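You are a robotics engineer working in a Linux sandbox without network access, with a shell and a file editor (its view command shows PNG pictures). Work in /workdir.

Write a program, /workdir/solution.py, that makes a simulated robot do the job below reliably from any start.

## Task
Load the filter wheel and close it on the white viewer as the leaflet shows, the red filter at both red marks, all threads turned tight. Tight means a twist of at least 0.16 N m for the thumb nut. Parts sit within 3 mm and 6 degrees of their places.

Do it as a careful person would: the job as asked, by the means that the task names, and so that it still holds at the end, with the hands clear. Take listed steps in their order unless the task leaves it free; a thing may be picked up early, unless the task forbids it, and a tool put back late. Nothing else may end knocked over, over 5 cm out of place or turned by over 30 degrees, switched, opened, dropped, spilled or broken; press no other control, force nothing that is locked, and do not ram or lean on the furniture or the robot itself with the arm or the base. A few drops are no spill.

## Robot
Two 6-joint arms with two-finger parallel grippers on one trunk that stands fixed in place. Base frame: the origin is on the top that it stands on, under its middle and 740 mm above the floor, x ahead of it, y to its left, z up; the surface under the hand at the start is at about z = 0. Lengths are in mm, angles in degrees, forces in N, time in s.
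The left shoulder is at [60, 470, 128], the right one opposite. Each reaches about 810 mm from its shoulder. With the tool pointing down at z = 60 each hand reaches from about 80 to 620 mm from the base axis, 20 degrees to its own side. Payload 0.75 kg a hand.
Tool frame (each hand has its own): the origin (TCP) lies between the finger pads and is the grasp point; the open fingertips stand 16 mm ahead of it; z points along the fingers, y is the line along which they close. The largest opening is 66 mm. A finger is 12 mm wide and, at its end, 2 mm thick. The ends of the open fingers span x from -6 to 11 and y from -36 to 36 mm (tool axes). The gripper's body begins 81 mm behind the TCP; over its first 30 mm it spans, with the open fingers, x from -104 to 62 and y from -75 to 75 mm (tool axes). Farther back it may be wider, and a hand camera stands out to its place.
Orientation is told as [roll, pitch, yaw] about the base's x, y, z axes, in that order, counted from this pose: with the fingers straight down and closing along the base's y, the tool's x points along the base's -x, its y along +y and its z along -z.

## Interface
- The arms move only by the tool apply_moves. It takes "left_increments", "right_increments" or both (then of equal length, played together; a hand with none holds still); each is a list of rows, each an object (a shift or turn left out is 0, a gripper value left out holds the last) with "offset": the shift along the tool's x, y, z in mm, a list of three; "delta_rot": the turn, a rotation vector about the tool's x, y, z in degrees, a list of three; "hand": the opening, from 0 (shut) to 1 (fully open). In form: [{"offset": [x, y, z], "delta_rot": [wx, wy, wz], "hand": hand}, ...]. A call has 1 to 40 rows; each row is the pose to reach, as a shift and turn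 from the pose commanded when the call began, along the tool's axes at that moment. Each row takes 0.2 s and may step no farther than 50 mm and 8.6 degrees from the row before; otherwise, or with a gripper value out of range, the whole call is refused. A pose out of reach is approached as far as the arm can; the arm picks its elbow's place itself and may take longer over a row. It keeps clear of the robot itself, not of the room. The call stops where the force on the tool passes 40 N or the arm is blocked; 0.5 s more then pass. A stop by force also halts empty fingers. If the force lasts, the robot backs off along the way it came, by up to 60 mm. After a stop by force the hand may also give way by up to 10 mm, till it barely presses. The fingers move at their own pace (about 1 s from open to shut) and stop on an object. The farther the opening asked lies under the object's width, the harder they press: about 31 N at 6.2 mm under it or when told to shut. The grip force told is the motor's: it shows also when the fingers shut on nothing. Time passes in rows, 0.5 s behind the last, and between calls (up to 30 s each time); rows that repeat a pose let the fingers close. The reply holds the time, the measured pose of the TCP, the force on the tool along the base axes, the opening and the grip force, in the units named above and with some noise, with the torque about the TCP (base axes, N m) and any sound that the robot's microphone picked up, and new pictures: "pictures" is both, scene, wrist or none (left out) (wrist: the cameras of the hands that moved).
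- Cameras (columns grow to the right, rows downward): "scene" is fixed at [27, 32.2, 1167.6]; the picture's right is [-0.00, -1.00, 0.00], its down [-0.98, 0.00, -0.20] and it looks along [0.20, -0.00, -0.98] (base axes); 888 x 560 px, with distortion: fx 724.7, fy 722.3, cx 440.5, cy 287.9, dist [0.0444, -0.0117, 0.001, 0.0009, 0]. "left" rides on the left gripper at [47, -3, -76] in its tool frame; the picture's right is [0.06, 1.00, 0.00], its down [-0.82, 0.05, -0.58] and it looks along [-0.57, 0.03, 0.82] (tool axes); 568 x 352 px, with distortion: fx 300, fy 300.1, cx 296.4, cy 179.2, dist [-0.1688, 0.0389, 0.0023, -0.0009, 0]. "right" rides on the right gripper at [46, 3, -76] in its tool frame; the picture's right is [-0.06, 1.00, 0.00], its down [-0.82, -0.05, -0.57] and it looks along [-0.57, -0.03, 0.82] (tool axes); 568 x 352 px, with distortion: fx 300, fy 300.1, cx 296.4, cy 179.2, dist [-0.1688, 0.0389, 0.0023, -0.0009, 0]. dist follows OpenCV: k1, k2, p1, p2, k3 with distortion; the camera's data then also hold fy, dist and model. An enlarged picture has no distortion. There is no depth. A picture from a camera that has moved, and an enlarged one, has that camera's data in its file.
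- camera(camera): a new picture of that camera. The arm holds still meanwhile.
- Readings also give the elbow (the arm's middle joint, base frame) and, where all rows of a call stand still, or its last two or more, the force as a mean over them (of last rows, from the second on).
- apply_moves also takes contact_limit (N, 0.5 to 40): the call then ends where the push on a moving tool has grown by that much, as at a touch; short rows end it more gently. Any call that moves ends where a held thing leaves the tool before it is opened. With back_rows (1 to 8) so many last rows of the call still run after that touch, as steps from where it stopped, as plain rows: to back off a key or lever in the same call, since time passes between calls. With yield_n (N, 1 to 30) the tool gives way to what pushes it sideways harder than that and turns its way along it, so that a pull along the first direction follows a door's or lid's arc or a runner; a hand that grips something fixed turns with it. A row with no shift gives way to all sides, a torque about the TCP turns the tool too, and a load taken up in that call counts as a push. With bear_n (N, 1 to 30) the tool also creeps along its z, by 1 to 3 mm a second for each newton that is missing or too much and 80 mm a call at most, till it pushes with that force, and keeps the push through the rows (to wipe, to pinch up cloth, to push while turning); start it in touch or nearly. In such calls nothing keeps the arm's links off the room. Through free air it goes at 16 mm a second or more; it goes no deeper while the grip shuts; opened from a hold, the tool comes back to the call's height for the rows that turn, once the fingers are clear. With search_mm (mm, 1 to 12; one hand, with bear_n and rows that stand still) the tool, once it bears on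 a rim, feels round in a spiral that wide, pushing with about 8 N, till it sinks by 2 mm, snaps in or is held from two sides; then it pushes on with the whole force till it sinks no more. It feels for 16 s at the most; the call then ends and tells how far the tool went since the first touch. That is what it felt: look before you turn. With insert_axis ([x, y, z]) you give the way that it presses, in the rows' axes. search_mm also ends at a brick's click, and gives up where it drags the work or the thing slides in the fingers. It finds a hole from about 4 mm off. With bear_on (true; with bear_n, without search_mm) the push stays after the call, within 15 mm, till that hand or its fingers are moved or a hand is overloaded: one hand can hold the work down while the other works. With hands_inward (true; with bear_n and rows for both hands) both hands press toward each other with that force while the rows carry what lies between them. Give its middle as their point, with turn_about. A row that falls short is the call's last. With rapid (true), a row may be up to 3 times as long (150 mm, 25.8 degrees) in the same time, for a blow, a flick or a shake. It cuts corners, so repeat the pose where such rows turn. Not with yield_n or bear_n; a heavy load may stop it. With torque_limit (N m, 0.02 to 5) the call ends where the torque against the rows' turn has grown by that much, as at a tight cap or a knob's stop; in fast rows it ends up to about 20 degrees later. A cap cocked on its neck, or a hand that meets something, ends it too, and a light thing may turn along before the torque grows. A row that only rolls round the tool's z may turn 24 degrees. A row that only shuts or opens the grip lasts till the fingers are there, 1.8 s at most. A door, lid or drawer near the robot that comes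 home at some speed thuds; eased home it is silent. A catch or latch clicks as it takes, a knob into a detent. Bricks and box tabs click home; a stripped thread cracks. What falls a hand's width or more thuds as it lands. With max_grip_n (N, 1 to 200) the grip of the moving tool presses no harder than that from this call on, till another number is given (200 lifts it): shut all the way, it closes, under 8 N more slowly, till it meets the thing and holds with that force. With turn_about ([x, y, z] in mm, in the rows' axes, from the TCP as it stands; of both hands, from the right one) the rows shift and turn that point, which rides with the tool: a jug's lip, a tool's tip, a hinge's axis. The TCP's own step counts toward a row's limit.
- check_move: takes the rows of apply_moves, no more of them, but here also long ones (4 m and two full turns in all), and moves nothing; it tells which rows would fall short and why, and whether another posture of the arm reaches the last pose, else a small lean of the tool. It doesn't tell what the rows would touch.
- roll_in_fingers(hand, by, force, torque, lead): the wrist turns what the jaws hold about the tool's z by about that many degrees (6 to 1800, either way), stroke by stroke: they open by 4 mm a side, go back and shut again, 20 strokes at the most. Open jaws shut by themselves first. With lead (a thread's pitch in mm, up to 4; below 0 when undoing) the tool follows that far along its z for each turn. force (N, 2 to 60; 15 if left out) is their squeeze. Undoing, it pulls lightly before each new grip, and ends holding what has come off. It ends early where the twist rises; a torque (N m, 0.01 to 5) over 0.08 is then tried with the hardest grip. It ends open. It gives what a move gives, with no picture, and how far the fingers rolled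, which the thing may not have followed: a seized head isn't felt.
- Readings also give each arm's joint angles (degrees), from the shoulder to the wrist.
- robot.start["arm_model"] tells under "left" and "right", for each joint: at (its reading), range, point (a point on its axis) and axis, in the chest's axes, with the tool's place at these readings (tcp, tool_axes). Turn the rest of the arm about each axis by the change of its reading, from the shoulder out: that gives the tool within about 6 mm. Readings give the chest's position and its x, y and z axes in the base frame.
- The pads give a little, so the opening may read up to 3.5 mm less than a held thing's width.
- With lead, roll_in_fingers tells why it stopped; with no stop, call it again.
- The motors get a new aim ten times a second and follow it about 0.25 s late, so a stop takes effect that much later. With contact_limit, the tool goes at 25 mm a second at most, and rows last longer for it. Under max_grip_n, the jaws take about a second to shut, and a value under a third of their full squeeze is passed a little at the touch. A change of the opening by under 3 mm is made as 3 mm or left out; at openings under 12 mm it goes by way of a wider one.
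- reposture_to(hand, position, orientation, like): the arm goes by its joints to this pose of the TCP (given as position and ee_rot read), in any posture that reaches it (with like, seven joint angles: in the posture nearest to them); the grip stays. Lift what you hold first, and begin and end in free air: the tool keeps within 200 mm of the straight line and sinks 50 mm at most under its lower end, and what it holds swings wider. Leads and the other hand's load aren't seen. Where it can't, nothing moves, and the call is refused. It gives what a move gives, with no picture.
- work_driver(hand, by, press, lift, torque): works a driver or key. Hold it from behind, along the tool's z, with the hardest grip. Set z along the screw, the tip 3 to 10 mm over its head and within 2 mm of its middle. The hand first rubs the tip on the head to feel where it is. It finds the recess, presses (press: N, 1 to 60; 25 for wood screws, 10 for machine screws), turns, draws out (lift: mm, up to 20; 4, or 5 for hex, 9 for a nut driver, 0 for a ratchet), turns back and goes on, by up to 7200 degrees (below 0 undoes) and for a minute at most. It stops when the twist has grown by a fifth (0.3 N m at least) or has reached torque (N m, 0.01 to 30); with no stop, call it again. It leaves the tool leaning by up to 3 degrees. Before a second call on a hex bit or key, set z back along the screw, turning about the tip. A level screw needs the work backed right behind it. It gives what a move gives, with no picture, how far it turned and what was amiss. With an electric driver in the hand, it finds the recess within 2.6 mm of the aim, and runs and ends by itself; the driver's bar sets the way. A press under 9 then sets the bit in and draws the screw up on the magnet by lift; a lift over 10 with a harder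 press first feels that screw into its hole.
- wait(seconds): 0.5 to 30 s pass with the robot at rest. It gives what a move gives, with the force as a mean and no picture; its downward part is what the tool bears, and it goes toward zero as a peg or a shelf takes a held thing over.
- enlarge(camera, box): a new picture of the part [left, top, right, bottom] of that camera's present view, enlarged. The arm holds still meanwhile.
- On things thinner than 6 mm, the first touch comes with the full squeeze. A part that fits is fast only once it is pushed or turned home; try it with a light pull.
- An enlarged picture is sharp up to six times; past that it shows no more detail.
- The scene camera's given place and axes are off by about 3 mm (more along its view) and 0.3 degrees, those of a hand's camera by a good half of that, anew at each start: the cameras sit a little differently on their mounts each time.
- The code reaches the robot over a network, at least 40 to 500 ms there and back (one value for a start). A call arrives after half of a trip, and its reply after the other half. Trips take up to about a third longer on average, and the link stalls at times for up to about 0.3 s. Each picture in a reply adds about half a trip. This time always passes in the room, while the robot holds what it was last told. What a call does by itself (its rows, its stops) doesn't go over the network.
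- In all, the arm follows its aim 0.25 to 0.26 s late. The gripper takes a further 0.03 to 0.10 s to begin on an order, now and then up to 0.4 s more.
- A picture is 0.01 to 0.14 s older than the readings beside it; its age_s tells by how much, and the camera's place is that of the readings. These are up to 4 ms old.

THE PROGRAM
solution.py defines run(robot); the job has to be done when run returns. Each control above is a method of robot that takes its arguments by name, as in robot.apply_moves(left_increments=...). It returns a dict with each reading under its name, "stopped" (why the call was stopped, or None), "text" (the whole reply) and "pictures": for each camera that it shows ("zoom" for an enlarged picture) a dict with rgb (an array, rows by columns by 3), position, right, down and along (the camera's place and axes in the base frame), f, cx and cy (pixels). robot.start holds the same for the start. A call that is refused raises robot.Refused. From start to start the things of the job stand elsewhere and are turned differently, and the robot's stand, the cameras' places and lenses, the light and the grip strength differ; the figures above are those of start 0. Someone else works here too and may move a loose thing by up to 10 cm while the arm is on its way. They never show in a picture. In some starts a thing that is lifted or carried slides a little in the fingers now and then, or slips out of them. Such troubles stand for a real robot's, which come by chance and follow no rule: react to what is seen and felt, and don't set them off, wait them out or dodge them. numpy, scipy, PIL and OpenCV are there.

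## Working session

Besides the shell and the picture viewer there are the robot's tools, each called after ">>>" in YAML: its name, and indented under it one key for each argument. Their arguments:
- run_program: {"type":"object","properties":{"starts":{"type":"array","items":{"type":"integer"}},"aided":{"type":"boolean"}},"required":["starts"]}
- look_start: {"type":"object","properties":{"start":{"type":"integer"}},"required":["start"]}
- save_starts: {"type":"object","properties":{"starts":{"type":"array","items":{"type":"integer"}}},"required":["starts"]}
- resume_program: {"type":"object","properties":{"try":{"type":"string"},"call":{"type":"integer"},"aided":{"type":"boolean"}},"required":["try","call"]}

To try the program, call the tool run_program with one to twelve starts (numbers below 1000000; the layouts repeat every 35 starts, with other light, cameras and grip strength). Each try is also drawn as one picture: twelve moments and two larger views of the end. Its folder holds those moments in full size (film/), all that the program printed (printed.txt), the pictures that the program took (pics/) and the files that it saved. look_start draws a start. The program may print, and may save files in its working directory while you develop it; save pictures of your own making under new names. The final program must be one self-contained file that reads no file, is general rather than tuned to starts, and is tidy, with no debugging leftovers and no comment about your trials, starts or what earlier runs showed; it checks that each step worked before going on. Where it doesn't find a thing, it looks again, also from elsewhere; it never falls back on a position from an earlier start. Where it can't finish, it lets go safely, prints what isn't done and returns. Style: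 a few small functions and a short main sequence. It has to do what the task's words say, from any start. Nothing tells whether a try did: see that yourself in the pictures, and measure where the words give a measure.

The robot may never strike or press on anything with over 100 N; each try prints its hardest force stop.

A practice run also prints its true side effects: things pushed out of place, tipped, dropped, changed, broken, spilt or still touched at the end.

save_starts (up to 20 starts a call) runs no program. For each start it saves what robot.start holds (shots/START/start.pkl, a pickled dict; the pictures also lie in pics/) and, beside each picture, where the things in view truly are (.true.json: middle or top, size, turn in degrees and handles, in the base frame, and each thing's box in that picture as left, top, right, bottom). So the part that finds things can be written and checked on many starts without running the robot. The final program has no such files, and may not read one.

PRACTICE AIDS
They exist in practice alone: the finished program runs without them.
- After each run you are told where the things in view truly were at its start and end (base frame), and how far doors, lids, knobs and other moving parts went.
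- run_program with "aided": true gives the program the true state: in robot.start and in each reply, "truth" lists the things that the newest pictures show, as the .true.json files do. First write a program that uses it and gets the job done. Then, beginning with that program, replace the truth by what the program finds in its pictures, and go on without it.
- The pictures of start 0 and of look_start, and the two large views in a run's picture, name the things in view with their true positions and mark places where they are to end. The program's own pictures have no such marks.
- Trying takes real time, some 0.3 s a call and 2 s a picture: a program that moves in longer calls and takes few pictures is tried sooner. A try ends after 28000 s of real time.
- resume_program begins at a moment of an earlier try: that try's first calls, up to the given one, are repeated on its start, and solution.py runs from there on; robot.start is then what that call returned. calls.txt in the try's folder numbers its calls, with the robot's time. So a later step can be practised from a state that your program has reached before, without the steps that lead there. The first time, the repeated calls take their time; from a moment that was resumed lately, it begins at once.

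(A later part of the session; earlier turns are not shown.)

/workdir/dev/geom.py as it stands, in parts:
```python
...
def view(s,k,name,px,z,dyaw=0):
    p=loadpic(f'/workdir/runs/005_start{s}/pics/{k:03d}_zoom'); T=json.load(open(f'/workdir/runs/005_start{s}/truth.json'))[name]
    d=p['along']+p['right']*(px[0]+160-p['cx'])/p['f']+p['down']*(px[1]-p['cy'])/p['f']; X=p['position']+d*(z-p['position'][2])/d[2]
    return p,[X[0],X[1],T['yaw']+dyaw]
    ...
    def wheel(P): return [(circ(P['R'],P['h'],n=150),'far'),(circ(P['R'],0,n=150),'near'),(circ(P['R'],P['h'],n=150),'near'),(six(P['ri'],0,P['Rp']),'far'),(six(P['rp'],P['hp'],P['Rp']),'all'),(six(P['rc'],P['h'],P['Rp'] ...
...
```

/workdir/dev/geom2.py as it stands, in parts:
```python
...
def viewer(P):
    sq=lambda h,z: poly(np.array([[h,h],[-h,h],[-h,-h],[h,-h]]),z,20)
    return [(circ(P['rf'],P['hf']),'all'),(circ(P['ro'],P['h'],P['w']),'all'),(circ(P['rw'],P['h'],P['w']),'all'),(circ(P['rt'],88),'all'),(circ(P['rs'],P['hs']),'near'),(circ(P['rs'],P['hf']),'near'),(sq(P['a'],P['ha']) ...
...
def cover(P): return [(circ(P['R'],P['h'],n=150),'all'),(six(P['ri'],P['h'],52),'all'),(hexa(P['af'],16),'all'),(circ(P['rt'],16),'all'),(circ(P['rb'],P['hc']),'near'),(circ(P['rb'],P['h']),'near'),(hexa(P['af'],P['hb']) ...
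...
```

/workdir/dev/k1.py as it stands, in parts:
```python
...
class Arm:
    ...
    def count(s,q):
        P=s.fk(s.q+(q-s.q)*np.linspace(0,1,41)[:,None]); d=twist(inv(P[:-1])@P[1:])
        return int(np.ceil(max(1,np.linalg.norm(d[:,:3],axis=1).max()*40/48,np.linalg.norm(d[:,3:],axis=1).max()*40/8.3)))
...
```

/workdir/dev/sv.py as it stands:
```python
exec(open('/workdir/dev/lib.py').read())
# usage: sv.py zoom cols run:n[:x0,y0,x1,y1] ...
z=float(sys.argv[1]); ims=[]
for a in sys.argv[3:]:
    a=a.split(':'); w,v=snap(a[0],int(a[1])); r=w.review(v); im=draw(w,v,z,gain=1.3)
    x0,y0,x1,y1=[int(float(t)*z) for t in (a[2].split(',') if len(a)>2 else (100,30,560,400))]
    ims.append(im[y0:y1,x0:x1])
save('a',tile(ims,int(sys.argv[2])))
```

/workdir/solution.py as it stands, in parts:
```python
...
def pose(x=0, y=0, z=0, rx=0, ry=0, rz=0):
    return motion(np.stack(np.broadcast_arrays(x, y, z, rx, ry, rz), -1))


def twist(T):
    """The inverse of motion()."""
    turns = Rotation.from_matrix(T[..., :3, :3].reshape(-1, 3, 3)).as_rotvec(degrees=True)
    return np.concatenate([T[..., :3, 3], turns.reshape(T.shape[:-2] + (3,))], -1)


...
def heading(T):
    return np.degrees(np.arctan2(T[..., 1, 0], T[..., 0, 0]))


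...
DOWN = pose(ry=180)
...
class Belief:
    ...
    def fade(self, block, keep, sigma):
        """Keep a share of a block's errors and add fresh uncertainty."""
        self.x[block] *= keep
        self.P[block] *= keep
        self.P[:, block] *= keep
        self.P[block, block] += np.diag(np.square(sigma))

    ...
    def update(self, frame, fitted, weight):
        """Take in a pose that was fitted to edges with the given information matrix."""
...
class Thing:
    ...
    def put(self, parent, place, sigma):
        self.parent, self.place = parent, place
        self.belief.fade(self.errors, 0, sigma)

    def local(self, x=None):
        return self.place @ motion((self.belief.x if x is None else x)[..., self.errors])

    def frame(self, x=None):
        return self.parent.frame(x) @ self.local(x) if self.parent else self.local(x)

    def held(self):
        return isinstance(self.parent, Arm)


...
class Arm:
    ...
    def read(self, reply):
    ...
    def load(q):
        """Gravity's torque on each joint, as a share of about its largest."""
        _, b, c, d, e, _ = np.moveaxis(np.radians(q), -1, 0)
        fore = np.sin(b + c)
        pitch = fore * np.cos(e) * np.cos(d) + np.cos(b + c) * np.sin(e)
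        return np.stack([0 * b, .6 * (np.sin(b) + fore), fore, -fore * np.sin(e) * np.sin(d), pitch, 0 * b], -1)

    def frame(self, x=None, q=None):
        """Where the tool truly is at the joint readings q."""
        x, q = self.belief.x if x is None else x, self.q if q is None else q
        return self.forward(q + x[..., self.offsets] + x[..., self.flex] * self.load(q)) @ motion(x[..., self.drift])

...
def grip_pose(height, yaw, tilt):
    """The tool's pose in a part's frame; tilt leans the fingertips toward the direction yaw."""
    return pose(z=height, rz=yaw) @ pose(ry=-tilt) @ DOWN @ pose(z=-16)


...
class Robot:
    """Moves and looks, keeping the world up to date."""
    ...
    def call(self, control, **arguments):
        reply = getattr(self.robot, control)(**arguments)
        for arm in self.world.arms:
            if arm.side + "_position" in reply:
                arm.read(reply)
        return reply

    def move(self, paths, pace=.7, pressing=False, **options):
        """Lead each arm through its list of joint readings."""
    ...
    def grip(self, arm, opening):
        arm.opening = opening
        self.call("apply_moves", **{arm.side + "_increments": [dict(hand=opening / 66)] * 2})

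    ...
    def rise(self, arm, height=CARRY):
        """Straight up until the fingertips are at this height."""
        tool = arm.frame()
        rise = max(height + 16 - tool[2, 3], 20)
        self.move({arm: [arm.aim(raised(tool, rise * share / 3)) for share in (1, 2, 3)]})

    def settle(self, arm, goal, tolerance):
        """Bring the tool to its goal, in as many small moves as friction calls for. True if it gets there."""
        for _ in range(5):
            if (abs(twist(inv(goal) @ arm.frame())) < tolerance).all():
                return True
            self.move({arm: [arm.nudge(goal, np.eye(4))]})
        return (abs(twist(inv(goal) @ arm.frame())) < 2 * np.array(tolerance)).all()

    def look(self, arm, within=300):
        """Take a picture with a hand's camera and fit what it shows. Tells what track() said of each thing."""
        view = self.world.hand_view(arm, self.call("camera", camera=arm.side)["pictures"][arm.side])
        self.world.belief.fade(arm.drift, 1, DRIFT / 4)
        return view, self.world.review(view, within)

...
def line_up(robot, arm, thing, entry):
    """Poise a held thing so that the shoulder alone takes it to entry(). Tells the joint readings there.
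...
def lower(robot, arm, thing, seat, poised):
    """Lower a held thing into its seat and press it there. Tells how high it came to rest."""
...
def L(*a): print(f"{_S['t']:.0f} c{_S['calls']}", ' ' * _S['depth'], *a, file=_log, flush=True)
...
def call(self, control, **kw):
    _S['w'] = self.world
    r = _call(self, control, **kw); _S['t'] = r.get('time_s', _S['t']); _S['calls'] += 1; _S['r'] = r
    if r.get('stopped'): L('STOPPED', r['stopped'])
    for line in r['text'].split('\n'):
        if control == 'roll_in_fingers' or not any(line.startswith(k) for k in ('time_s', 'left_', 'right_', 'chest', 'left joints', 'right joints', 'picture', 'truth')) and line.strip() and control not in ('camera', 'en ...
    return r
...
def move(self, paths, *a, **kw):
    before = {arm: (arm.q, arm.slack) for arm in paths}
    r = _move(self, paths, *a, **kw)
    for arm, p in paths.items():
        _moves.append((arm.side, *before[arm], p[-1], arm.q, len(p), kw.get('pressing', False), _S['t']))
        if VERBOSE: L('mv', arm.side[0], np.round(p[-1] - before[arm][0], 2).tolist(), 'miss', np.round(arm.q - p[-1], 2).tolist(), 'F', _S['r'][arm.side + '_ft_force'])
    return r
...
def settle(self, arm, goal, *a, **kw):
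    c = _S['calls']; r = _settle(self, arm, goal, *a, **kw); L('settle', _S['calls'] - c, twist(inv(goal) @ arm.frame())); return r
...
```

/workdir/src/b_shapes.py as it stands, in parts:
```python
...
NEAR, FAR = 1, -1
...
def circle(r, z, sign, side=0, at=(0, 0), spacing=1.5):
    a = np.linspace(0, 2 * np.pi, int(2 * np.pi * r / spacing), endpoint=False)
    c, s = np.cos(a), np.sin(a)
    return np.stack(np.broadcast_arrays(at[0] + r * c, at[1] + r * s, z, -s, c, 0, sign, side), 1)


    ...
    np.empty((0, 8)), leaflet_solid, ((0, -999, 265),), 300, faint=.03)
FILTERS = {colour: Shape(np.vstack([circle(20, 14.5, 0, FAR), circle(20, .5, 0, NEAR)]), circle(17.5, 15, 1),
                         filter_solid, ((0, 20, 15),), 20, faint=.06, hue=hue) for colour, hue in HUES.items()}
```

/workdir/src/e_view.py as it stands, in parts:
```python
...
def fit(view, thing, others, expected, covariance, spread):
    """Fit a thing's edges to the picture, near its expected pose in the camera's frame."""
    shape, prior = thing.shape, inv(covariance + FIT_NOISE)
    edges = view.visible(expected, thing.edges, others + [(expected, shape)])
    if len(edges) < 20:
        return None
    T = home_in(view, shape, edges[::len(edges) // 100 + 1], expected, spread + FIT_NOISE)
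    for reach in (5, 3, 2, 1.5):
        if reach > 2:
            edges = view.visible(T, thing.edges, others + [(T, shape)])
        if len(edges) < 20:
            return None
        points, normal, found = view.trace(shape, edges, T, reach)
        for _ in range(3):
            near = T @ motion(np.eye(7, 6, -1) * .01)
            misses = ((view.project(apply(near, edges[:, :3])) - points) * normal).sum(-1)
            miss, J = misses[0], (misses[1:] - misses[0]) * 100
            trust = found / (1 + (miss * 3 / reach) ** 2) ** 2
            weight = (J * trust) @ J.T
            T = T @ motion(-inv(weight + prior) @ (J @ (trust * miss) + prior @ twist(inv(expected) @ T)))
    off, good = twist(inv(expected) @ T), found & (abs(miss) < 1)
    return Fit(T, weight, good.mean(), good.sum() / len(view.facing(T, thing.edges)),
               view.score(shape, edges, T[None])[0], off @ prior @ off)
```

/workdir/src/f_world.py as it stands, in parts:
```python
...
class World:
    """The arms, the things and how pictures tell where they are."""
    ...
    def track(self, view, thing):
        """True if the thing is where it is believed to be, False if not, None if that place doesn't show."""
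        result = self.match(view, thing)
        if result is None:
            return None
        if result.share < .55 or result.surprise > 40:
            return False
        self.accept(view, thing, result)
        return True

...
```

```bash
cd /workdir && python3 dev/sv.py 2 3 015_start3:92:200,30,460,300 015_start14:86:200,30,460,300 015_start4:81:200,30,460,300 015_start3:89:200,30,460,300 015_start14:84:200,30,460,300 015_start4:80:200,30,460,300
```

```text
(no output)
```

View /workdir/tmp/a.png

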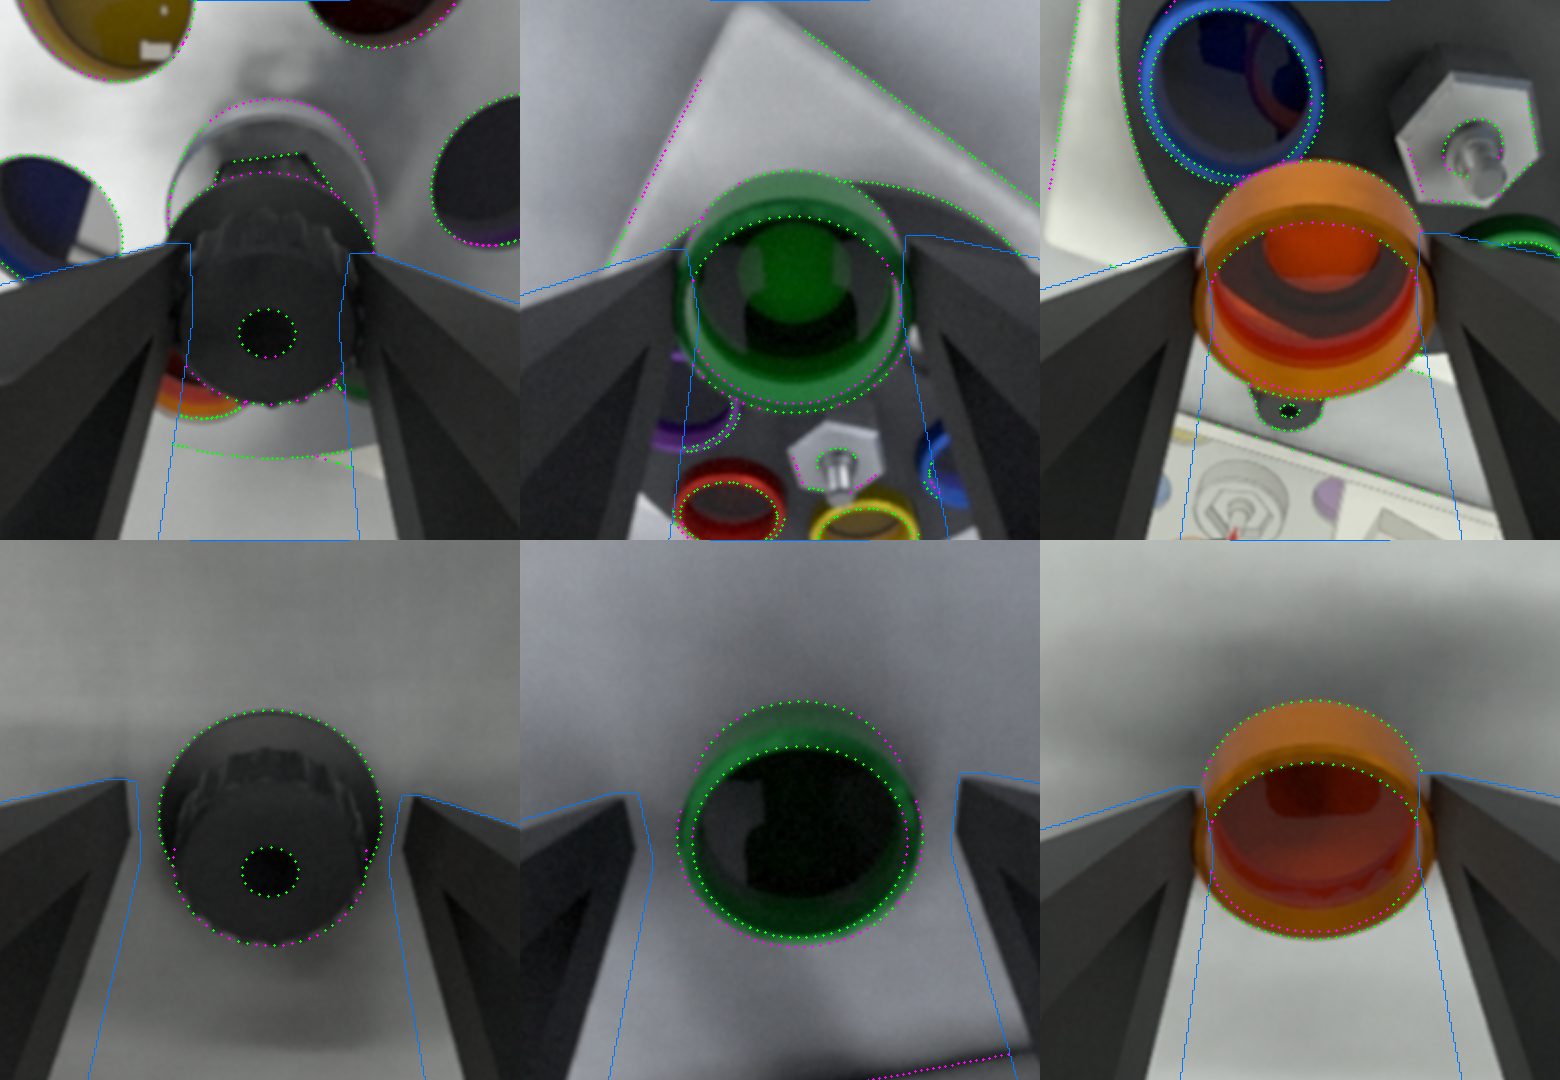

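```bash
cd /workdir && cat > dev/mkres.py <<'E'
# usage: mkres.py run viewno tailfile  -> solution.py that resumes with the belief saved at that view
import sys,pickle,base64,glob,zlib
run,n,tail=sys.argv[1:4]
st=pickle.load(open(f'/workdir/runs/{run}/v{int(n):03d}.pkl','rb'))[2]; start=pickle.load(open(f'/workdir/runs/{run}/end.pkl','rb'))[1]
start={k:v for k,v in start.items() if k!='text'}
blob=base64.b64encode(zlib.compress(pickle.dumps((start,st)))).decode()
src=''.join(open(f).read() for f in sorted(glob.glob('/workdir/src/[a-z]_*.py')))
src+=f'''
import base64,zlib
def resumed(raw):
    start,st=pickle.loads(zlib.decompress(base64.b64decode("{blob}")))
    R=Robot.__new__(Robot); R.robot=raw; R.world=w=World(start); _S['w']=w
    w.belief.x,w.belief.P=st['x'],st['P']; A={{a.side:a for a in w.arms}}
    for a,(q,wd,sl,op) in zip(w.arms,st['arms']): a.q,a.width,a.slack,a.opening=q,wd,sl,op
    for k,(par,pl,attrs) in st['things'].items(): t=w.things[k]; t.parent=None if par is None else A.get(par) or w.things[par]; t.place=pl; vars(t).update(attrs)
    R.call('wait',seconds=.5)
    return R
'''+open(tail).read()+'''
def _run(raw): probe(resumed(raw))
'''
open('/workdir/solution.py','w').write(src)
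E
grep -E "c27[0-3] " runs/015_start0/log.txt | cut -c1-250
cat > tmp/p1.py <<'E'
def roll(R,arm,by,step=20,**kw):
    n=int(np.ceil(abs(by)/step)); f0=arm.q[5]
    r=R.call('apply_moves',**{arm.side+'_increments':[dict(delta_rot=[0,0,by*(i+1)/n]) for i in range(n)]+[dict(delta_rot=[0,0,by])]*2},**kw)
    L('roll',by,'got',round(arm.q[5]-f0,2),'M',r[arm.side+'_torque'],'F',r[arm.side+'_ft_force'],'w',arm.width,r[arm.side+'_grip_force'],'tool',twist(inv(R.world.things['viewer'].frame())@arm.frame()@DOWN))
    return r
def probe(R):
    w=R.world; T=w.things; nut,viewer,wheel,cover=T['nut'],T['viewer'],T['wheel'],T['cover']; arm=nut.parent
    check=lambda: L('nut',twist(inv(viewer.frame())@nut.frame()),'wheel',heading(inv(viewer.frame())@wheel.frame()).round(1),'cover',heading(inv(viewer.frame())@cover.frame()).round(1),'viewer',twist(viewer.frame()))
    poised=line_up(R,arm,nut,lambda: viewer.frame()@pose(z=88)); lower(R,arm,nut,viewer.frame()@pose(z=88),poised)
    L('q',arm.q); check()
    for k in range(9):
        r=roll(R,arm,min(150-arm.q[5],300),torque_limit=.1,max_grip_n=15)
        stop=r['stopped']
        if nut.held(): nut.put(viewer,pose(z=(inv(viewer.frame())@nut.frame())[2,3]),(.3,.3,2,1,1,.01))
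        if stop: break
        R.move({arm:[arm.q]}); R.grip(arm,46)
        w.belief.fade(nut.errors,1,(0,0,2,0,0,0)); w.belief.fade(cover.errors,1,(0,0,0,0,0,3)); R.look(arm); check()
        roll(R,arm,-150-arm.q[5]); R.look(arm); check()
        goal=viewer.frame()@pose(z=nut.local()[2,3]); goal=goal@grip_pose(7,heading(inv(goal)@arm.frame()@DOWN),0)
        R.settle(arm,goal,(1,1,2,1.5,1.5,5)); R.grip(arm,0)
    for k in range(12):
        roll(R,arm,1.5,max_grip_n=200)
    R.move({arm:[arm.q]}); R.grip(arm,46); w.belief.fade(nut.errors,1,(0,0,2,0,0,0)); w.belief.fade(cover.errors,1,(0,0,0,0,0,10));R.look(arm); check()
    R.rise(arm); R.look(arm); check()
E
python3 - <<'E'
def sub(f,a,b,n=1):
    s=open(f).read(); assert s.count(a)>=1,(f,a); open(f,'w').write(s.replace(a,b) if n==0 else s.replace(a,b,n))
sub('/workdir/src/b_shapes.py','circle(17.5, 15, 1)','circle(17.5, 15, 0, NEAR)')
sub('/workdir/src/e_view.py','found & (abs(miss) < 1)','found & (abs(miss) < 1 + .15 * view.focal[0] / T[2, 3])')
sub('/workdir/src/f_world.py','result.share < .55 or','result.share < (.4 if thing.held() else .55) or')
E
python3 dev/mkres.py 015_start0 104 tmp/p1.py
```

```text
416 c270     v103 cov 0.83/35 [ 1.6 -0.5 -0.3 -0.2 -0.5  0.1] | vie 0.91/5 [-0.5  0.  -0.2 -0.2  0.2  0.1] | nut 0.60/0 [-0.1 -0.1 -0.  -0.3  0.2  0. ] | gre 0.19/4
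418 c271     mv l [0.04, 0.0, 0.0, 0.28, -0.02, 0.19] miss [-0.08, -0.04, 0.14, -0.08, -0.08, -0.15] F [-1.0, 1.0, 1.6]
418 c272     v104 cov 0.80/12 [-0.7  0.6 -0.1  0.1  0.2 -0. ] | vie 0.95/5 [ 0.5  0.  -0.1  0.3 -0.2  0. ] | nut 0.62/0 [-0.  -0.1  0.1 -0.4  0.1  0. ] | gre 0.11/3
418 c272    < [-0.4 -0.  -0.  -0.4  0.   0.1] gap 10.8
418 c272    > lower left nut
420 c273     mv l [0.0, 2.36, 0.0, 0.0, 0.0, 0.0] miss [0.04, -0.59, -0.56, -0.07, 0.48, 0.46] F [-5.1, 8.9, 7.6]
420 c273    < -2.6 [-0.2 -0.  -2.6  0.1  0.1 -0.3]
```

>>> resume_program:
  try: "015_start0"
  call: 272

```text
start 0: the program ran to its end; ended at 575 s after 83 calls; force stops 0; side effects: none; picture: runs/016_start0/film.png
truly, at the start (base frame, mm): filter viewer middle [326.0, 8.0, 44.0], turned -80.0 degrees; filter wheel middle [310.0, 292.0, 15.0], turned -167.0 degrees; red filter middle [190.0, -374.0, 8.0], turned 99.0 degrees; yellow filter middle [199.0, 488.0, 8.0], turned 144.0 degrees; blue filter middle [492.0, 466.0, 8.0], turned 153.0 degrees; orange filter middle [283.0, -437.0, 8.0], turned 3.0 degrees; green filter middle [241.0, -189.0, 8.0], turned -147.0 degrees; purple filter middle [69.0, -227.0, 8.0], turned 26.0 degrees; wheel cover middle [400.0, -239.0, 8.0], turned -68.0 degrees; thumb nut middle [472.0, 99.0, 9.0], turned 164.0 degrees; leaflet middle [614.0, 50.0, 133.0], turned -90.0 degrees
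truly, at the end (base frame, mm): filter viewer middle [326.0, 8.0, 44.0], turned -80.0 degrees; filter wheel middle [326.0, 8.0, 57.0], turned -93.0 degrees; red filter middle [274.0, 11.0, 53.0], turned 65.0 degrees; yellow filter middle [298.0, -35.0, 53.0], turned -156.0 degrees; blue filter middle [350.0, -38.0, 53.0], turned 78.0 degrees; orange filter middle [378.0, 5.0, 53.0], turned 41.0 degrees; green filter middle [355.0, 52.0, 53.0], turned -164.0 degrees; purple filter middle [303.0, 55.0, 53.0], turned -65.0 degrees; wheel cover middle [326.0, 8.0, 68.0], turned -34.0 degrees; thumb nut middle [326.0, 8.0, 86.0], turned -2.0 degrees; leaflet middle [614.0, 50.0, 133.0], turned -90.0 degrees
```

```bash
cd /workdir && grep -E "roll|nut \[|STOP|TEXT|TROUB|< " runs/016_start0/log.txt | grep -v " v[0-9]" | cut -c1-200
```

```text
429 c6  < [ 0.2 -0.6 -0.  -0.  -0.   0.2] gap 3.9
431 c7  < -2.8 [-0.  -0.6 -2.8 -0.3 -0.   0.2]
431 c7  nut [-0.  -0.6 85.2 -0.3 -0.   0.2] wheel -13.3 cover -133.7 viewer [ 321.4    8.1   -0.7    0.1    0.2 -169.8]
435 c8  roll 300 got 299.4 M [0.28, 0.14, 0.08] F [2.8, -4.4, 10.8] w 28.4 16.2 tool [  0.6  -0.5 103.9   0.2   0.1 -29.3]
438 c11  nut [ 0.1 -0.  84.1 -0.   0.2 -0. ] wheel -13.3 cover -133.5 viewer [ 321.4    8.1   -0.7    0.1    0.1 -169.8]
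443 c12  roll -287.58328475400276 got -287.01 M [0.03, -0.03, -0.03] F [-0.1, -0.1, -0.2] w 46.4 0.0 tool [  -0.1   -2.1  102.8   -0.2   -0.  -102.6]
443 c13  nut [ 0.1 -0.1 84.2  0.1  0.2 -0. ] wheel -13.3 cover -133.6 viewer [ 321.4    8.1   -0.7    0.1    0.1 -169.8]
454 c18  roll 299.0407209843198 got 298.41 M [0.01, -0.18, 0.04] F [-2.7, 4.3, -0.1] w 29.2 14.9 tool [ -0.4   0.2 106.9  -0.4  -0.2 -41.5]
456 c21  nut [ 0.  -0.1 83.   0.1  0.1 -0. ] wheel -13.3 cover -133.6 viewer [ 321.4    8.1   -0.7    0.1    0.1 -169.8]
462 c22  roll -299.8719546848248 got -299.52 M [-0.1, -0.13, -0.02] F [-4.0, 8.8, -1.5] w 46.1 0.1 tool [  -0.5    0.2  107.3   -0.3   -0.4 -102.5]
462 c23  nut [ 0.  -0.1 83.   0.1  0.1 -0. ] wheel -13.3 cover -133.6 viewer [ 321.4    8.1   -0.7    0.1    0.1 -169.8]
469 c25  roll 299.9786695676463 got 299.52 M [0.01, -0.01, 0.04] F [-2.6, 2.2, -0.3] w 29.2 14.0 tool [ -0.5   0.4 105.9  -0.5  -0.2 -41.7]
472 c28  nut [ 0.  -0.1 82.   0.1  0.1 -0. ] wheel -13.3 cover -133.6 viewer [ 321.4    8.1   -0.7    0.1    0.1 -169.8]
477 c29  roll -300.078596416827 got -299.93 M [0.14, 0.08, -0.01] F [-1.6, 1.5, -0.5] w 46.1 0.1 tool [  -1.     1.   106.6   -0.3   -0.2 -102.3]
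477 c30  nut [ 0.  -0.1 82.   0.2  0.1 -0. ] wheel -13.3 cover -133.6 viewer [ 321.4    8.1   -0.7    0.1    0.1 -169.8]
488 c36  roll 300 got 299.3 M [0.35, 0.06, 0.04] F [3.1, -5.7, 5.4] w 28.4 13.7 tool [ -1.1   0.8 104.   -0.2  -0.2 -41.3]
491 c39  nut [ 0.  -0.1 81.   0.2  0.1 -0. ] wheel -13.3 cover -133.6 viewer [ 321.4    8.1   -0.7    0.1    0.1 -169.8]
496 c40  roll -299.5713670703949 got -298.72 M [0.13, 0.02, -0.02] F [-2.3, 4.3, 0.8] w 46.4 0.1 tool [  -0.3    0.1  104.2   -0.1   -0.7 -102.9]
496 c41  nut [ 0.  -0.1 81.   0.2  0.1 -0. ] wheel -13.3 cover -133.6 viewer [ 321.4    8.1   -0.7    0.1    0.1 -169.8]
506 c43  roll 299.8078398954425 got 299.68 M [0.07, -0.16, 0.05] F [-0.8, 3.5, 0.1] w 28.4 14.1 tool [ -0.5   0.3 103.4  -0.4  -0.5 -41.9]
508 c46  nut [ 0.  -0.1 79.9  0.2  0.1 -0. ] wheel -13.3 cover -133.7 viewer [ 321.4    8.2   -0.7    0.1    0.1 -169.8]
513 c47  roll -299.97236110120673 got -299.51 M [0.13, 0.09, 0.03] F [2.7, -4.3, 0.9] w 46.4 0.0 tool [  -0.5    1.   103.    -0.    -0.6 -102.5]
513 c48  nut [-0.  -0.1 80.   0.2  0.1 -0. ] wheel -13.3 cover -133.7 viewer [ 321.4    8.1   -0.7    0.1    0.1 -169.8]
522 c50  roll 300 got 299.77 M [0.28, 0.09, 0.03] F [3.7, -7.0, 6.9] w 28.4 14.8 tool [ -0.9   0.5 101.4  -0.5  -0.4 -41.7]
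524 c53  nut [-0.  -0.1 78.9  0.2  0.1 -0. ] wheel -13.3 cover -133.6 viewer [ 321.4    8.1   -0.7    0.1    0.1 -169.8]
530 c54  roll -300.1893731187548 got -299.82 M [-0.05, -0.07, 0.0] F [0.0, 0.8, -1.0] w 46.4 0.1 tool [  -0.9    0.3  100.6   -0.2   -0.7 -102.4]
530 c55  nut [-0.  -0.1 78.9  0.2  0.1 -0. ] wheel -13.3 cover -133.6 viewer [ 321.4    8.1   -0.7    0.1    0.1 -169.8]
537 c57  roll 299.9411597111398 got 299.23 M [-0.09, -0.12, 0.05] F [-2.9, 5.2, 0.1] w 28.4 14.2 tool [ -0.1   0.1 101.1  -0.5  -0.5 -41.4]
540 c60  nut [-0.  -0.1 77.8  0.2  0.2 -0. ] wheel -13.3 cover -133.7 viewer [ 321.4    8.1   -0.7    0.1    0.1 -169.8]
545 c61  roll -299.8765618302945 got -299.81 M [-0.08, 0.01, 0.01] F [-1.9, 3.3, 0.1] w 46.4 0.1 tool [  -0.8    1.2  103.4   -0.    -0.4 -102.1]
545 c62  nut [-0.  -0.1 77.8  0.2  0.2 -0. ] wheel -13.3 cover -133.7 viewer [ 321.4    8.1   -0.7    0.1    0.1 -169.8]
552 c66  STOPPED stopped in row 5 (left hand): the torque grew by the amount asked; the commanded pose is now the measured one
552 c66  TEXT stopped in row 5 (left hand): the torque grew by the amount asked; the commanded pose is now the measured one
552 c66  roll 300 got 60.61 M [0.17, 0.07, -0.25] F [-0.6, 1.9, -0.5] w 28.8 14.3 tool [   1.    -0.   100.2   -0.4    0.8 -162.9]
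553 c67  roll 1.5 got -0.06 M [-0.21, -0.15, -0.05] F [-2.8, 5.3, 0.4] w 28.4 30.2 tool [   1.     0.1  100.2   -0.2    0.8 -162.8]
555 c68  roll 1.5 got 0.15 M [0.14, 0.19, 0.13] F [0.1, -2.7, 1.8] w 28.4 29.7 tool [   1.     0.2  100.2   -0.4    0.8 -163. ]
556 c69  roll 1.5 got 1.38 M [0.08, 0.12, 0.24] F [1.3, -2.7, 2.0] w 28.1 29.3 tool [   1.1    0.1  100.2   -0.5    0.8 -164.4]
558 c70  roll 1.5 got 1.09 M [0.08, 0.13, 0.21] F [-0.6, -1.8, 0.2] w 28.1 28.8 tool [   1.     0.1  100.2   -0.5    0.7 -165.5]
559 c71  roll 1.5 got 1.63 M [0.16, 0.14, 0.24] F [0.0, -2.7, 0.4] w 28.1 29.0 tool [   0.6    0.   100.2   -0.6    0.8 -167.1]
561 c72  roll 1.5 got 1.31 M [0.27, 0.2, 0.3] F [2.5, -7.1, 3.9] w 28.1 29.0 tool [   0.4   -0.3  100.1   -0.7    0.8 -168.4]
562 c73  roll 1.5 got 1.13 M [0.25, 0.22, 0.32] F [2.6, -6.7, 3.9] w 28.1 29.4 tool [   0.4   -0.3  100.1   -0.6    0.9 -169.5]
564 c74  roll 1.5 got 1.59 M [0.23, 0.19, 0.33] F [3.8, -6.6, 4.3] w 28.1 28.8 tool [   0.4   -0.3  100.    -0.7    1.  -171.1]
565 c75  roll 1.5 got 1.53 M [0.14, 0.12, 0.31] F [2.7, -5.9, 2.6] w 28.1 29.3 tool [   0.4   -0.3  100.1   -0.6    0.9 -172.6]
566 c76  roll 1.5 got 1.4 M [0.18, 0.16, 0.34] F [2.2, -5.6, 3.1] w 28.1 29.5 tool [   0.3   -0.3  100.    -0.6    1.  -174. ]
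568 c77  roll 1.5 got 1.54 M [0.26, 0.2, 0.34] F [3.1, -5.7, 3.6] w 28.1 29.1 tool [   0.3   -0.4  100.    -0.6    1.  -175.5]
570 c78  roll 1.5 got 1.48 M [0.17, 0.15, 0.34] F [2.8, -5.2, 1.8] w 28.1 28.7 tool [   0.3   -0.4  100.    -0.6    1.  -177. ]
572 c81  nut [-0.  -0.1 77.9  0.2  0.2 -0. ] wheel -13.3 cover -133.7 viewer [ 321.4    8.2   -0.7    0.2    0.1 -169.8]
574 c83  nut [-0.  -0.1 77.9  0.2  0.2 -0. ] wheel -13.3 cover -133.7 viewer [ 321.4    8.2   -0.7    0.2    0.1 -169.8]
```

```bash
cd /workdir && tail -22 runs/016_start0/calls.txt | head -8; ls runs/016_start0/v*.pkl | tail -4; grep -E " v[0-9]" runs/016_start0/log.txt | tail -4 | cut -c1-200
cat > tmp/p2.py <<'E'
def roll(R,arm,by,step=20,**kw):
    n=int(np.ceil(abs(by)/step)); f0=arm.q[5]
    r=R.call('apply_moves',**{arm.side+'_increments':[dict(delta_rot=[0,0,by*(i+1)/n]) for i in range(n)]+[dict(delta_rot=[0,0,by])]*2},**kw)
    L('roll',by,'got',round(arm.q[5]-f0,2),'M',r[arm.side+'_torque'],'w',arm.width,r[arm.side+'_grip_force'])
    return r
def probe(R):
    w=R.world; arm=w.arms[0]; f0=arm.q[5]
    for k in range(N): roll(R,arm,4,max_grip_n=200)
    print('turned',arm.q[5]-f0)
    R.move({arm:[arm.q]}); R.grip(arm,46); R.rise(arm)
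N=0
E
python3 dev/mkres.py 016_start0 $(ls runs/016_start0/v*.pkl | tail -3 | head -1 | sed 's/.*v0*\([0-9]*\).pkl/\1/') tmp/p2.py
```

```text
334 544.9 s camera
335 546.5 s apply_moves
336 547.6 s apply_moves
337 549.6 s apply_moves
338 551.8 s apply_moves
339 553.3 s apply_moves
340 554.8 s apply_moves
341 556.2 s apply_moves
runs/016_start0/v016.pkl
runs/016_start0/v017.pkl
runs/016_start0/v018.pkl
runs/016_start0/v019.pkl
540 c60  v16 cov 0.89/1 [-0.2 -0.1  0.  -0.1 -0.2 -0. ] | vie 0.95/0 [ 0.1 -0.  -0.1  0.1 -0.  -0. ] | nut 0.79/1
545 c62  v17 cov 0.91/0 [-0.  -0.1 -0.2 -0.   0.1  0.1] | vie 0.88/0 [-0.1 -0.  -0.  -0.   0.   0. ] | nut 0.84/0
572 c81  v18 cov 0.92/1 [ 0.3  0.5  0.1 -0.1  0.  -0. ] | vie 1.00/0 [-0.  0. -0.  0.  0.  0.] | nut 0.82/1
574 c83  v19 cov 0.86/7 [ 0.1  0.2 -1.2  0.1  0.1  0. ] | vie 0.97/2 [-0.1  0.  -0.4  0.   0.2  0. ] | nut 0.82/1
```

>>> resume_program:
  try: "016_start0"
  call: 338

```text
start 0: the program ran to its end; ended at 560 s after 4 calls; force stops 0; side effects: none; picture: runs/017_start0/film.png
truly, at the start (base frame, mm): filter viewer middle [326.0, 8.0, 44.0], turned -80.0 degrees; filter wheel middle [310.0, 292.0, 15.0], turned -167.0 degrees; red filter middle [190.0, -374.0, 8.0], turned 99.0 degrees; yellow filter middle [199.0, 488.0, 8.0], turned 144.0 degrees; blue filter middle [492.0, 466.0, 8.0], turned 153.0 degrees; orange filter middle [283.0, -437.0, 8.0], turned 3.0 degrees; green filter middle [241.0, -189.0, 8.0], turned -147.0 degrees; purple filter middle [69.0, -227.0, 8.0], turned 26.0 degrees; wheel cover middle [400.0, -239.0, 8.0], turned -68.0 degrees; thumb nut middle [472.0, 99.0, 9.0], turned 164.0 degrees; leaflet middle [614.0, 50.0, 133.0], turned -90.0 degrees
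truly, at the end (base frame, mm): filter viewer middle [326.0, 8.0, 44.0], turned -80.0 degrees; filter wheel middle [326.0, 8.0, 57.0], turned -93.0 degrees; red filter middle [274.0, 11.0, 53.0], turned 65.0 degrees; yellow filter middle [298.0, -35.0, 53.0], turned -156.0 degrees; blue filter middle [350.0, -38.0, 53.0], turned 78.0 degrees; orange filter middle [378.0, 5.0, 53.0], turned 41.0 degrees; green filter middle [355.0, 52.0, 53.0], turned -164.0 degrees; purple filter middle [303.0, 54.0, 53.0], turned -65.0 degrees; wheel cover middle [326.0, 8.0, 68.0], turned -34.0 degrees; thumb nut middle [326.0, 8.0, 86.0], turned 6.0 degrees; leaflet middle [614.0, 50.0, 133.0], turned -90.0 degrees
turned 0.0
```

```bash
cd /workdir && sed -i 's/^N=0/N=12/' solution.py && tail -3 solution.py
```

```text
N=12

def _run(raw): probe(resumed(raw))
```

>>> resume_program:
  try: "016_start0"
  call: 338

```text
start 0: the program ran to its end; ended at 578 s after 16 calls; force stops 0; side effects: none; picture: runs/018_start0/film.png
truly, at the start (base frame, mm): filter viewer middle [326.0, 8.0, 44.0], turned -80.0 degrees; filter wheel middle [310.0, 292.0, 15.0], turned -167.0 degrees; red filter middle [190.0, -374.0, 8.0], turned 99.0 degrees; yellow filter middle [199.0, 488.0, 8.0], turned 144.0 degrees; blue filter middle [492.0, 466.0, 8.0], turned 153.0 degrees; orange filter middle [283.0, -437.0, 8.0], turned 3.0 degrees; green filter middle [241.0, -189.0, 8.0], turned -147.0 degrees; purple filter middle [69.0, -227.0, 8.0], turned 26.0 degrees; wheel cover middle [400.0, -239.0, 8.0], turned -68.0 degrees; thumb nut middle [472.0, 99.0, 9.0], turned 164.0 degrees; leaflet middle [614.0, 50.0, 133.0], turned -90.0 degrees
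truly, at the end (base frame, mm): filter viewer middle [326.0, 8.0, 44.0], turned -80.0 degrees; filter wheel middle [326.0, 8.0, 57.0], turned -93.0 degrees; red filter middle [274.0, 11.0, 53.0], turned 65.0 degrees; yellow filter middle [298.0, -35.0, 53.0], turned -156.0 degrees; blue filter middle [350.0, -38.0, 53.0], turned 78.0 degrees; orange filter middle [378.0, 5.0, 53.0], turned 41.0 degrees; green filter middle [355.0, 52.0, 53.0], turned -164.0 degrees; purple filter middle [303.0, 54.0, 53.0], turned -65.0 degrees; wheel cover middle [326.0, 8.0, 68.0], turned -34.0 degrees; thumb nut middle [326.0, 8.0, 86.0], turned -5.0 degrees; leaflet middle [614.0, 50.0, 133.0], turned -90.0 degrees
turned 44.30417220815953
```

```bash
cd /workdir && grep -E "roll|STOP|TEXT" runs/018_start0/log.txt | cut -c1-200
```

```text
557 c2  roll 4 got 0.46 M [-0.2, -0.19, 0.22] w 28.1 30.2
559 c3  roll 4 got 3.69 M [0.28, 0.2, 0.33] w 28.1 29.6
560 c4  roll 4 got 3.9 M [0.31, 0.18, 0.37] w 28.1 30.3
562 c5  roll 4 got 3.59 M [0.21, 0.11, 0.45] w 28.1 29.3
563 c6  roll 4 got 3.41 M [0.07, -0.02, 0.52] w 28.1 30.0
564 c7  roll 4 got 4.0 M [0.15, 0.03, 0.51] w 28.4 30.3
566 c8  roll 4 got 4.32 M [0.21, 0.02, 0.44] w 28.8 30.8
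567 c9  roll 4 got 5.12 M [0.3, 0.13, 0.28] w 28.4 31.0
569 c10  roll 4 got 4.28 M [-0.01, -0.16, 0.25] w 28.1 29.9
570 c11  roll 4 got 2.84 M [0.31, 0.13, 0.39] w 27.7 29.1
572 c12  roll 4 got 3.9 M [0.04, -0.08, 0.44] w 27.7 29.3
573 c13  roll 4 got 4.78 M [-0.16, -0.06, 0.3] w 27.4 27.8
```

```bash
cd /workdir && grep -E " c(12[5-9]|13[0-4]|159|16[0-6]) " runs/015_start4/log.txt | cut -c1-260; echo; grep -v " mv " runs/015_start14/log.txt | sed -n 8,45p | cut -c1-200
```

```text
186 c125     mv r [-0.12, 0.0, 0.0, 0.21, -0.23, -0.18] miss [0.1, 0.01, 0.03, 0.14, -0.34, -0.06] F [2.3, 4.7, 0.8]
186 c126     v47 whe 0.72/1 [ 0.2  0.1  0.   0.  -0.1  0. ] | vie 0.88/0 [ 0.1  0.1  0.1 -0.  -0.   0. ] | yel 0.68/0 | red 0.75/0 [-0.1  0.  -0.1  0.   0.  -0. ]
187 c127     mv r [-0.1, 0.0, 0.0, -0.16, 0.36, 0.08] miss [-0.09, -0.01, 0.1, 0.14, 0.15, -0.11] F [0.4, 0.2, 0.1]
187 c128     v48 whe 0.76/1 [ 0.  -0.2 -0.1 -0.1  0.   0. ] | vie 0.88/0 [-0.  0. -0. -0.  0.  0.] | yel 0.73/1 | red 0.73/0 [0. 0. 0. 0. 0. 0.]
187 c128    < [ 0.5 -0.9  0.2 -0.2  0.1  0.1] gap 3.1
187 c128    > lower right red
188 c129     mv r [0.0, 1.57, 0.0, 0.0, 0.0, 0.0] miss [-0.07, -0.98, 0.0, 0.27, 0.09, 0.03] F [-0.7, -1.0, 5.8]
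189 c130     mv r [0.0, 1.81, 0.0, 0.0, 0.0, 0.0] miss [-0.18, -1.44, -0.17, 0.54, 0.17, 0.29] F [-1.9, -5.8, 11.3]
189 c130    < 1.8 [-0.1 -1.2  1.8 -1.2  0.8 -0.6]
189 c130   > release right red wheel
190 c131    mv r [0.0, 0.0, 0.0, 0.0, 0.0, 0.0] miss [-0.04, 0.06, -0.11, 0.09, 0.17, -0.04] F [-1.7, -2.5, 2.8]
193 c133    mv r [0.0, -2.76, -5.77, -0.94, 7.65, 3.93] miss [0.0, 0.17, -0.26, -0.29, -0.04, 0.32] F [-0.5, 0.8, -3.1]
193 c134   v49 whe 0.93/16 [-0.2  0.4 -0.1  0.  -0.  -6. ] | vie 0.74/2 [-0.3 -0.1 -0.2 -0.1 -0.  -0.1] | red 0.44/1
193 c134  > transfer purple wheel
193 c134   > sight right purple
219 c159     v60 whe 0.79/1 [ 0.1  0.3 -0.  -0.  -0.1  0. ] | vie 0.87/2 [-0.2  0.  -0.2  0.2 -0.  -0.1] | pur 0.73/0 [ 0. -0.  0.  0.  0. -0.] | red 0.41/0 | nut 0.95/1 [-0.   0.2 -0.2 -0.   0.  -0. ]
220 c160     mv r [0.05, 0.0, 0.0, -0.13, -0.71, 0.36] miss [-0.04, -0.04, -0.01, -0.06, -0.2, 0.04] F [-1.4, -6.2, -2.1]
220 c161     v61 whe 0.82/1 [-0.2  0.2  0.3 -0.1 -0.   0. ] | vie 0.85/2 [-0.2  0.  -0.2  0.1  0.  -0.1] | pur 0.73/0 [-0.  0. -0.  0. -0. -0.] | red 0.50/0 | nut 0.96/0 [ 0.  0.  0.  0.  0. -0.]
220 c161    < [ 0.9  0.1  0.1 -0.2  0.2 -0.1] gap 11.0
220 c161    > lower right purple
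222 c162     mv r [0.0, 2.19, 0.0, 0.0, 0.0, 0.0] miss [0.01, -0.19, -0.82, -0.03, 0.12, 0.2] F [-5.2, -12.7, 8.3]
222 c162    < 0.4 [ 2.4  1.1  0.4 -0.3  0.4 -0.3]
222 c162   > release right purple wheel
222 c163    mv r [0.0, 0.0, 0.0, 0.0, 0.0, 0.0] miss [-0.0, 0.17, -0.38, -0.17, 0.15, 0.64] F [-5.2, -15.3, 4.1]
225 c165    mv r [0.0, 0.25, -11.24, -0.01, 10.99, 0.2] miss [-0.2, 0.14, -0.23, 0.17, -0.17, -0.22] F [-5.6, -13.1, -2.8]
225 c166   v62 whe 0.98/13 [ 0.4 -0.3 -0.  -0.1 -0.2 -5.3] | vie 0.90/1 [-0.1 -0.1 -0.3  0.1  0.   0. ] | red 0.51/0 | pur 0.57/0 | nut 0.96/1
225 c166  > transfer green wheel
225 c166   > sight right green

5 c2  v1 found blue [267.3 470.5   0. ] 9
5 c3  v2 cov 0.85/2 | red 1.00/3 | ora 0.89/2
5 c4  v3 cov 0.86/0 | lea 0.76/0 | whe 0.99/2 | yel 0.86/1
5 c4  v3 found viewer [299.3   0.3  -0.1] -22
5 c5  v4 vie 0.81/2 | whe 0.98/2 | yel 0.93/0 | blu 0.77/2
5 c6  v5 cov 0.85/0 | vie 0.72/0 | lea 0.34/0 | red 0.95/0 | ora 0.84/0
5 c7  v6 cov 0.83/1 | vie 0.77/1 | lea 0.69/1 | whe 0.97/1 | blu 0.90/0
5 c7  v6 found nut [564.9 267.5  -0. ] 0
5 c8  v7 vie 0.95/0 | lea 1.00/0 | whe 0.97/1 | yel 0.81/0 | blu 0.80/0 | nut 1.00/0
5 c9  v8 whe 1.00/21 | blu 0.83/1
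5 c10  v9 cov 0.65/9 | red 0.12/2
38 c12  v10 whe 1.00/4 | vie 0.24/0 | blu 1.00/0 | nut 1.00/0
38 c13  v11 cov 0.86/22 | vie 0.87/0 | red 0.33/5 | ora 0.27/0
38 c13  v11 found green [ 279.8 -171.    -0. ] 4
43 c15  v12 cov 0.95/0 | vie 0.35/0 | lea 0.90/0 | whe 0.97/1 | red 0.89/0 | ora 0.86/0 | gre 0.00/0 | yel 1.00/0 | blu 0.96/0
43 c16  v13 cov 0.93/0 | vie 0.26/0 | red 1.00/1 | ora 0.89/1 | gre 0.00/0
43 c17  v14 cov 0.93/0 | vie 0.45/1 | lea 0.75/0 | whe 0.97/0 | gre 0.00/0 | yel 0.86/0
43 c18  v15 vie 0.82/2 | whe 0.97/1 | yel 0.84/0 | blu 0.82/0
43 c19  v16 cov 0.94/0 | vie 0.39/0 | lea 1.00/0 | red 0.99/0 | ora 0.85/0 | gre 0.00/0
43 c20  v17 cov 0.93/0 | vie 0.44/1 | lea 0.82/0 | whe 0.98/0 | gre 0.00/0 | blu 0.93/0 | nut 0.00/0
43 c21  v18 vie 0.47/0 | lea 0.72/0 | whe 0.97/1 | yel 0.83/0 | blu 0.79/0 | nut 0.00/0
43 c22  v19 whe 1.00/11 | vie 0.75/16 | lea 1.00/2 | cov 1.00/1 | yel 0.94/1 | blu 1.00/0 | gre 0.61/1
43 c23  v20 cov 0.72/6 | vie 0.68/8 | lea 1.00/1 | whe 0.47/0 | gre 0.70/0 | ora 0.55/3
58 c25  v21 whe 1.00/1 | vie 0.16/0 | yel 0.90/1
58 c25  v21 found purple [ 172.  -218.4   -0. ] 7
58 c26  v22 cov 0.75/2 | vie 0.68/1 | lea 1.00/0 | pur 0.55/1 | gre 0.61/0
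58 c26  > transfer wheel viewer
68 c29   v23 vie 0.31/5 [ 2.9 -0.8 -3.2  0.3  0.2 -0.6] | gre 0.77/4
75 c31   v24 cov 0.91/0 | lea 0.82/1 | whe 0.97/1 | red 0.96/0 | ora 0.89/0 | pur 0.24/0 | gre 0.19/0 | yel 1.00/0 | blu 0.97/0
75 c32   v25 cov 0.87/0 | red 0.98/1 | ora 0.86/0 | pur 0.17/0 | gre 0.13/0
75 c33   v26 cov 0.87/0 | lea 0.78/0 | whe 0.97/0 | pur 0.10/0 | gre 0.13/0 | yel 0.91/0
75 c34   v27 whe 0.98/0 | yel 0.80/0 | blu 0.82/0
75 c35   v28 cov 0.88/0 | lea 0.34/0 | red 0.94/0 | ora 0.82/0 | pur 0.13/0 | gre 0.16/0
75 c36   v29 cov 0.86/0 | lea 0.69/0 | whe 0.98/0 | pur 0.37/8 | gre 0.12/0 | blu 0.93/0 | nut 1.00/0
75 c36   v29 found viewer [366.4 -37.4  -0. ] -21
90 c38   v30 vie 0.92/5 [ 2.1  1.7 -2.2  0.4  0.1 -0.3]
90 c38   > sight left wheel
95 c40    v31 whe 0.97/3 [-0.1  0.8  0.9 -0.5 -0.3 -0. ]
```

```bash
cd /workdir && python3 dev/sv.py 2 2 015_start4:49:130,30,530,300 015_start4:62:130,30,530,300; python3 - <<'E'
import json
d=json.load(open('/workdir/shots/0/pics/000_scene.true.json')) if __import__('os').path.exists('/workdir/shots/0/pics/000_scene.true.json') else None
print(str(d)[:700])
E
cat dev/common.py
```

```text
{'time_s': 0.0, 'things': [{'name': 'filter viewer', 'centre': [326.0, 8.0, 44.0], 'size': [176.0, 176.0, 88.0], 'yaw': -80.0, 'tilt': 0, 'foot_top_z': [0.0, 88.0], 'box': [395, 182, 521, 306]}, {'name': 'filter wheel', 'centre': [310.0, 292.0, 15.0], 'size': [154.0, 156.0, 30.0], 'yaw': -167.0, 'tilt': 0, 'foot_top_z': [0.0, 30.0], 'box': [245, 210, 333, 303]}, {'name': 'red filter', 'centre': [190.0, -374.0, 8.0], 'size': [40.0, 40.0, 15.0], 'yaw': 99.0, 'tilt': 0, 'foot_top_z': [0.0, 15.0], 'box': [681, 315, 709, 340]}, {'name': 'yellow filter', 'centre': [199.0, 488.0, 8.0], 'size': [40.0, 40.0, 15.0], 'yaw': 144.0, 'tilt':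 0, 'foot_top_z': [0.0, 15.0], 'box': [145, 309, 162, 332]}, {'na
import numpy as np, cv2, json, pickle
def load(i):
    d=pickle.load(open(f'/workdir/shots/{i}/start.pkl','rb'))
    t={}
    for c in ('scene','left','right'):
        for x in json.load(open(f'/workdir/shots/{i}/pics/000_{c}.true.json'))['things']: t[x['name']]=x
    return d,t
def loadpic(path):
    p=json.load(open(path+'.json'))
    for k in ('position','right','down','along'): p[k]=np.array(p[k],float)
    p['rgb']=cv2.imread(path+'.png')[:,:,::-1].copy()
    return p
def proj(p,X):
    X=np.asarray(X,float)-p['position']
    z=X@p['along']; x=X@p['right']/z; y=X@p['down']/z
    if 'dist' in p:
        k1,k2,p1,p2,k3=p['dist']; r2=x*x+y*y; g=1+k1*r2+k2*r2*r2+k3*r2**3
        x,y=x*g+2*p1*x*y+p2*(r2+2*x*x), y*g+p1*(r2+2*y*y)+2*p2*x*y
    return np.stack([p['f']*x+p['cx'],p.get('fy',p['f'])*y+p['cy']],-1)
def tile(ims,n):
    h=max(i.shape[0] for i in ims); w=max(i.shape[1] for i in ims)
    ims=[np.pad(i,((0,h-i.shape[0]),(0,w-i.shape[1]),(0,0))) for i in ims]
    while len(ims)%n: ims.append(ims[0]*0)
    return np.vstack([np.hstack(ims[i:i+n]) for i in range(0,len(ims),n)])
```

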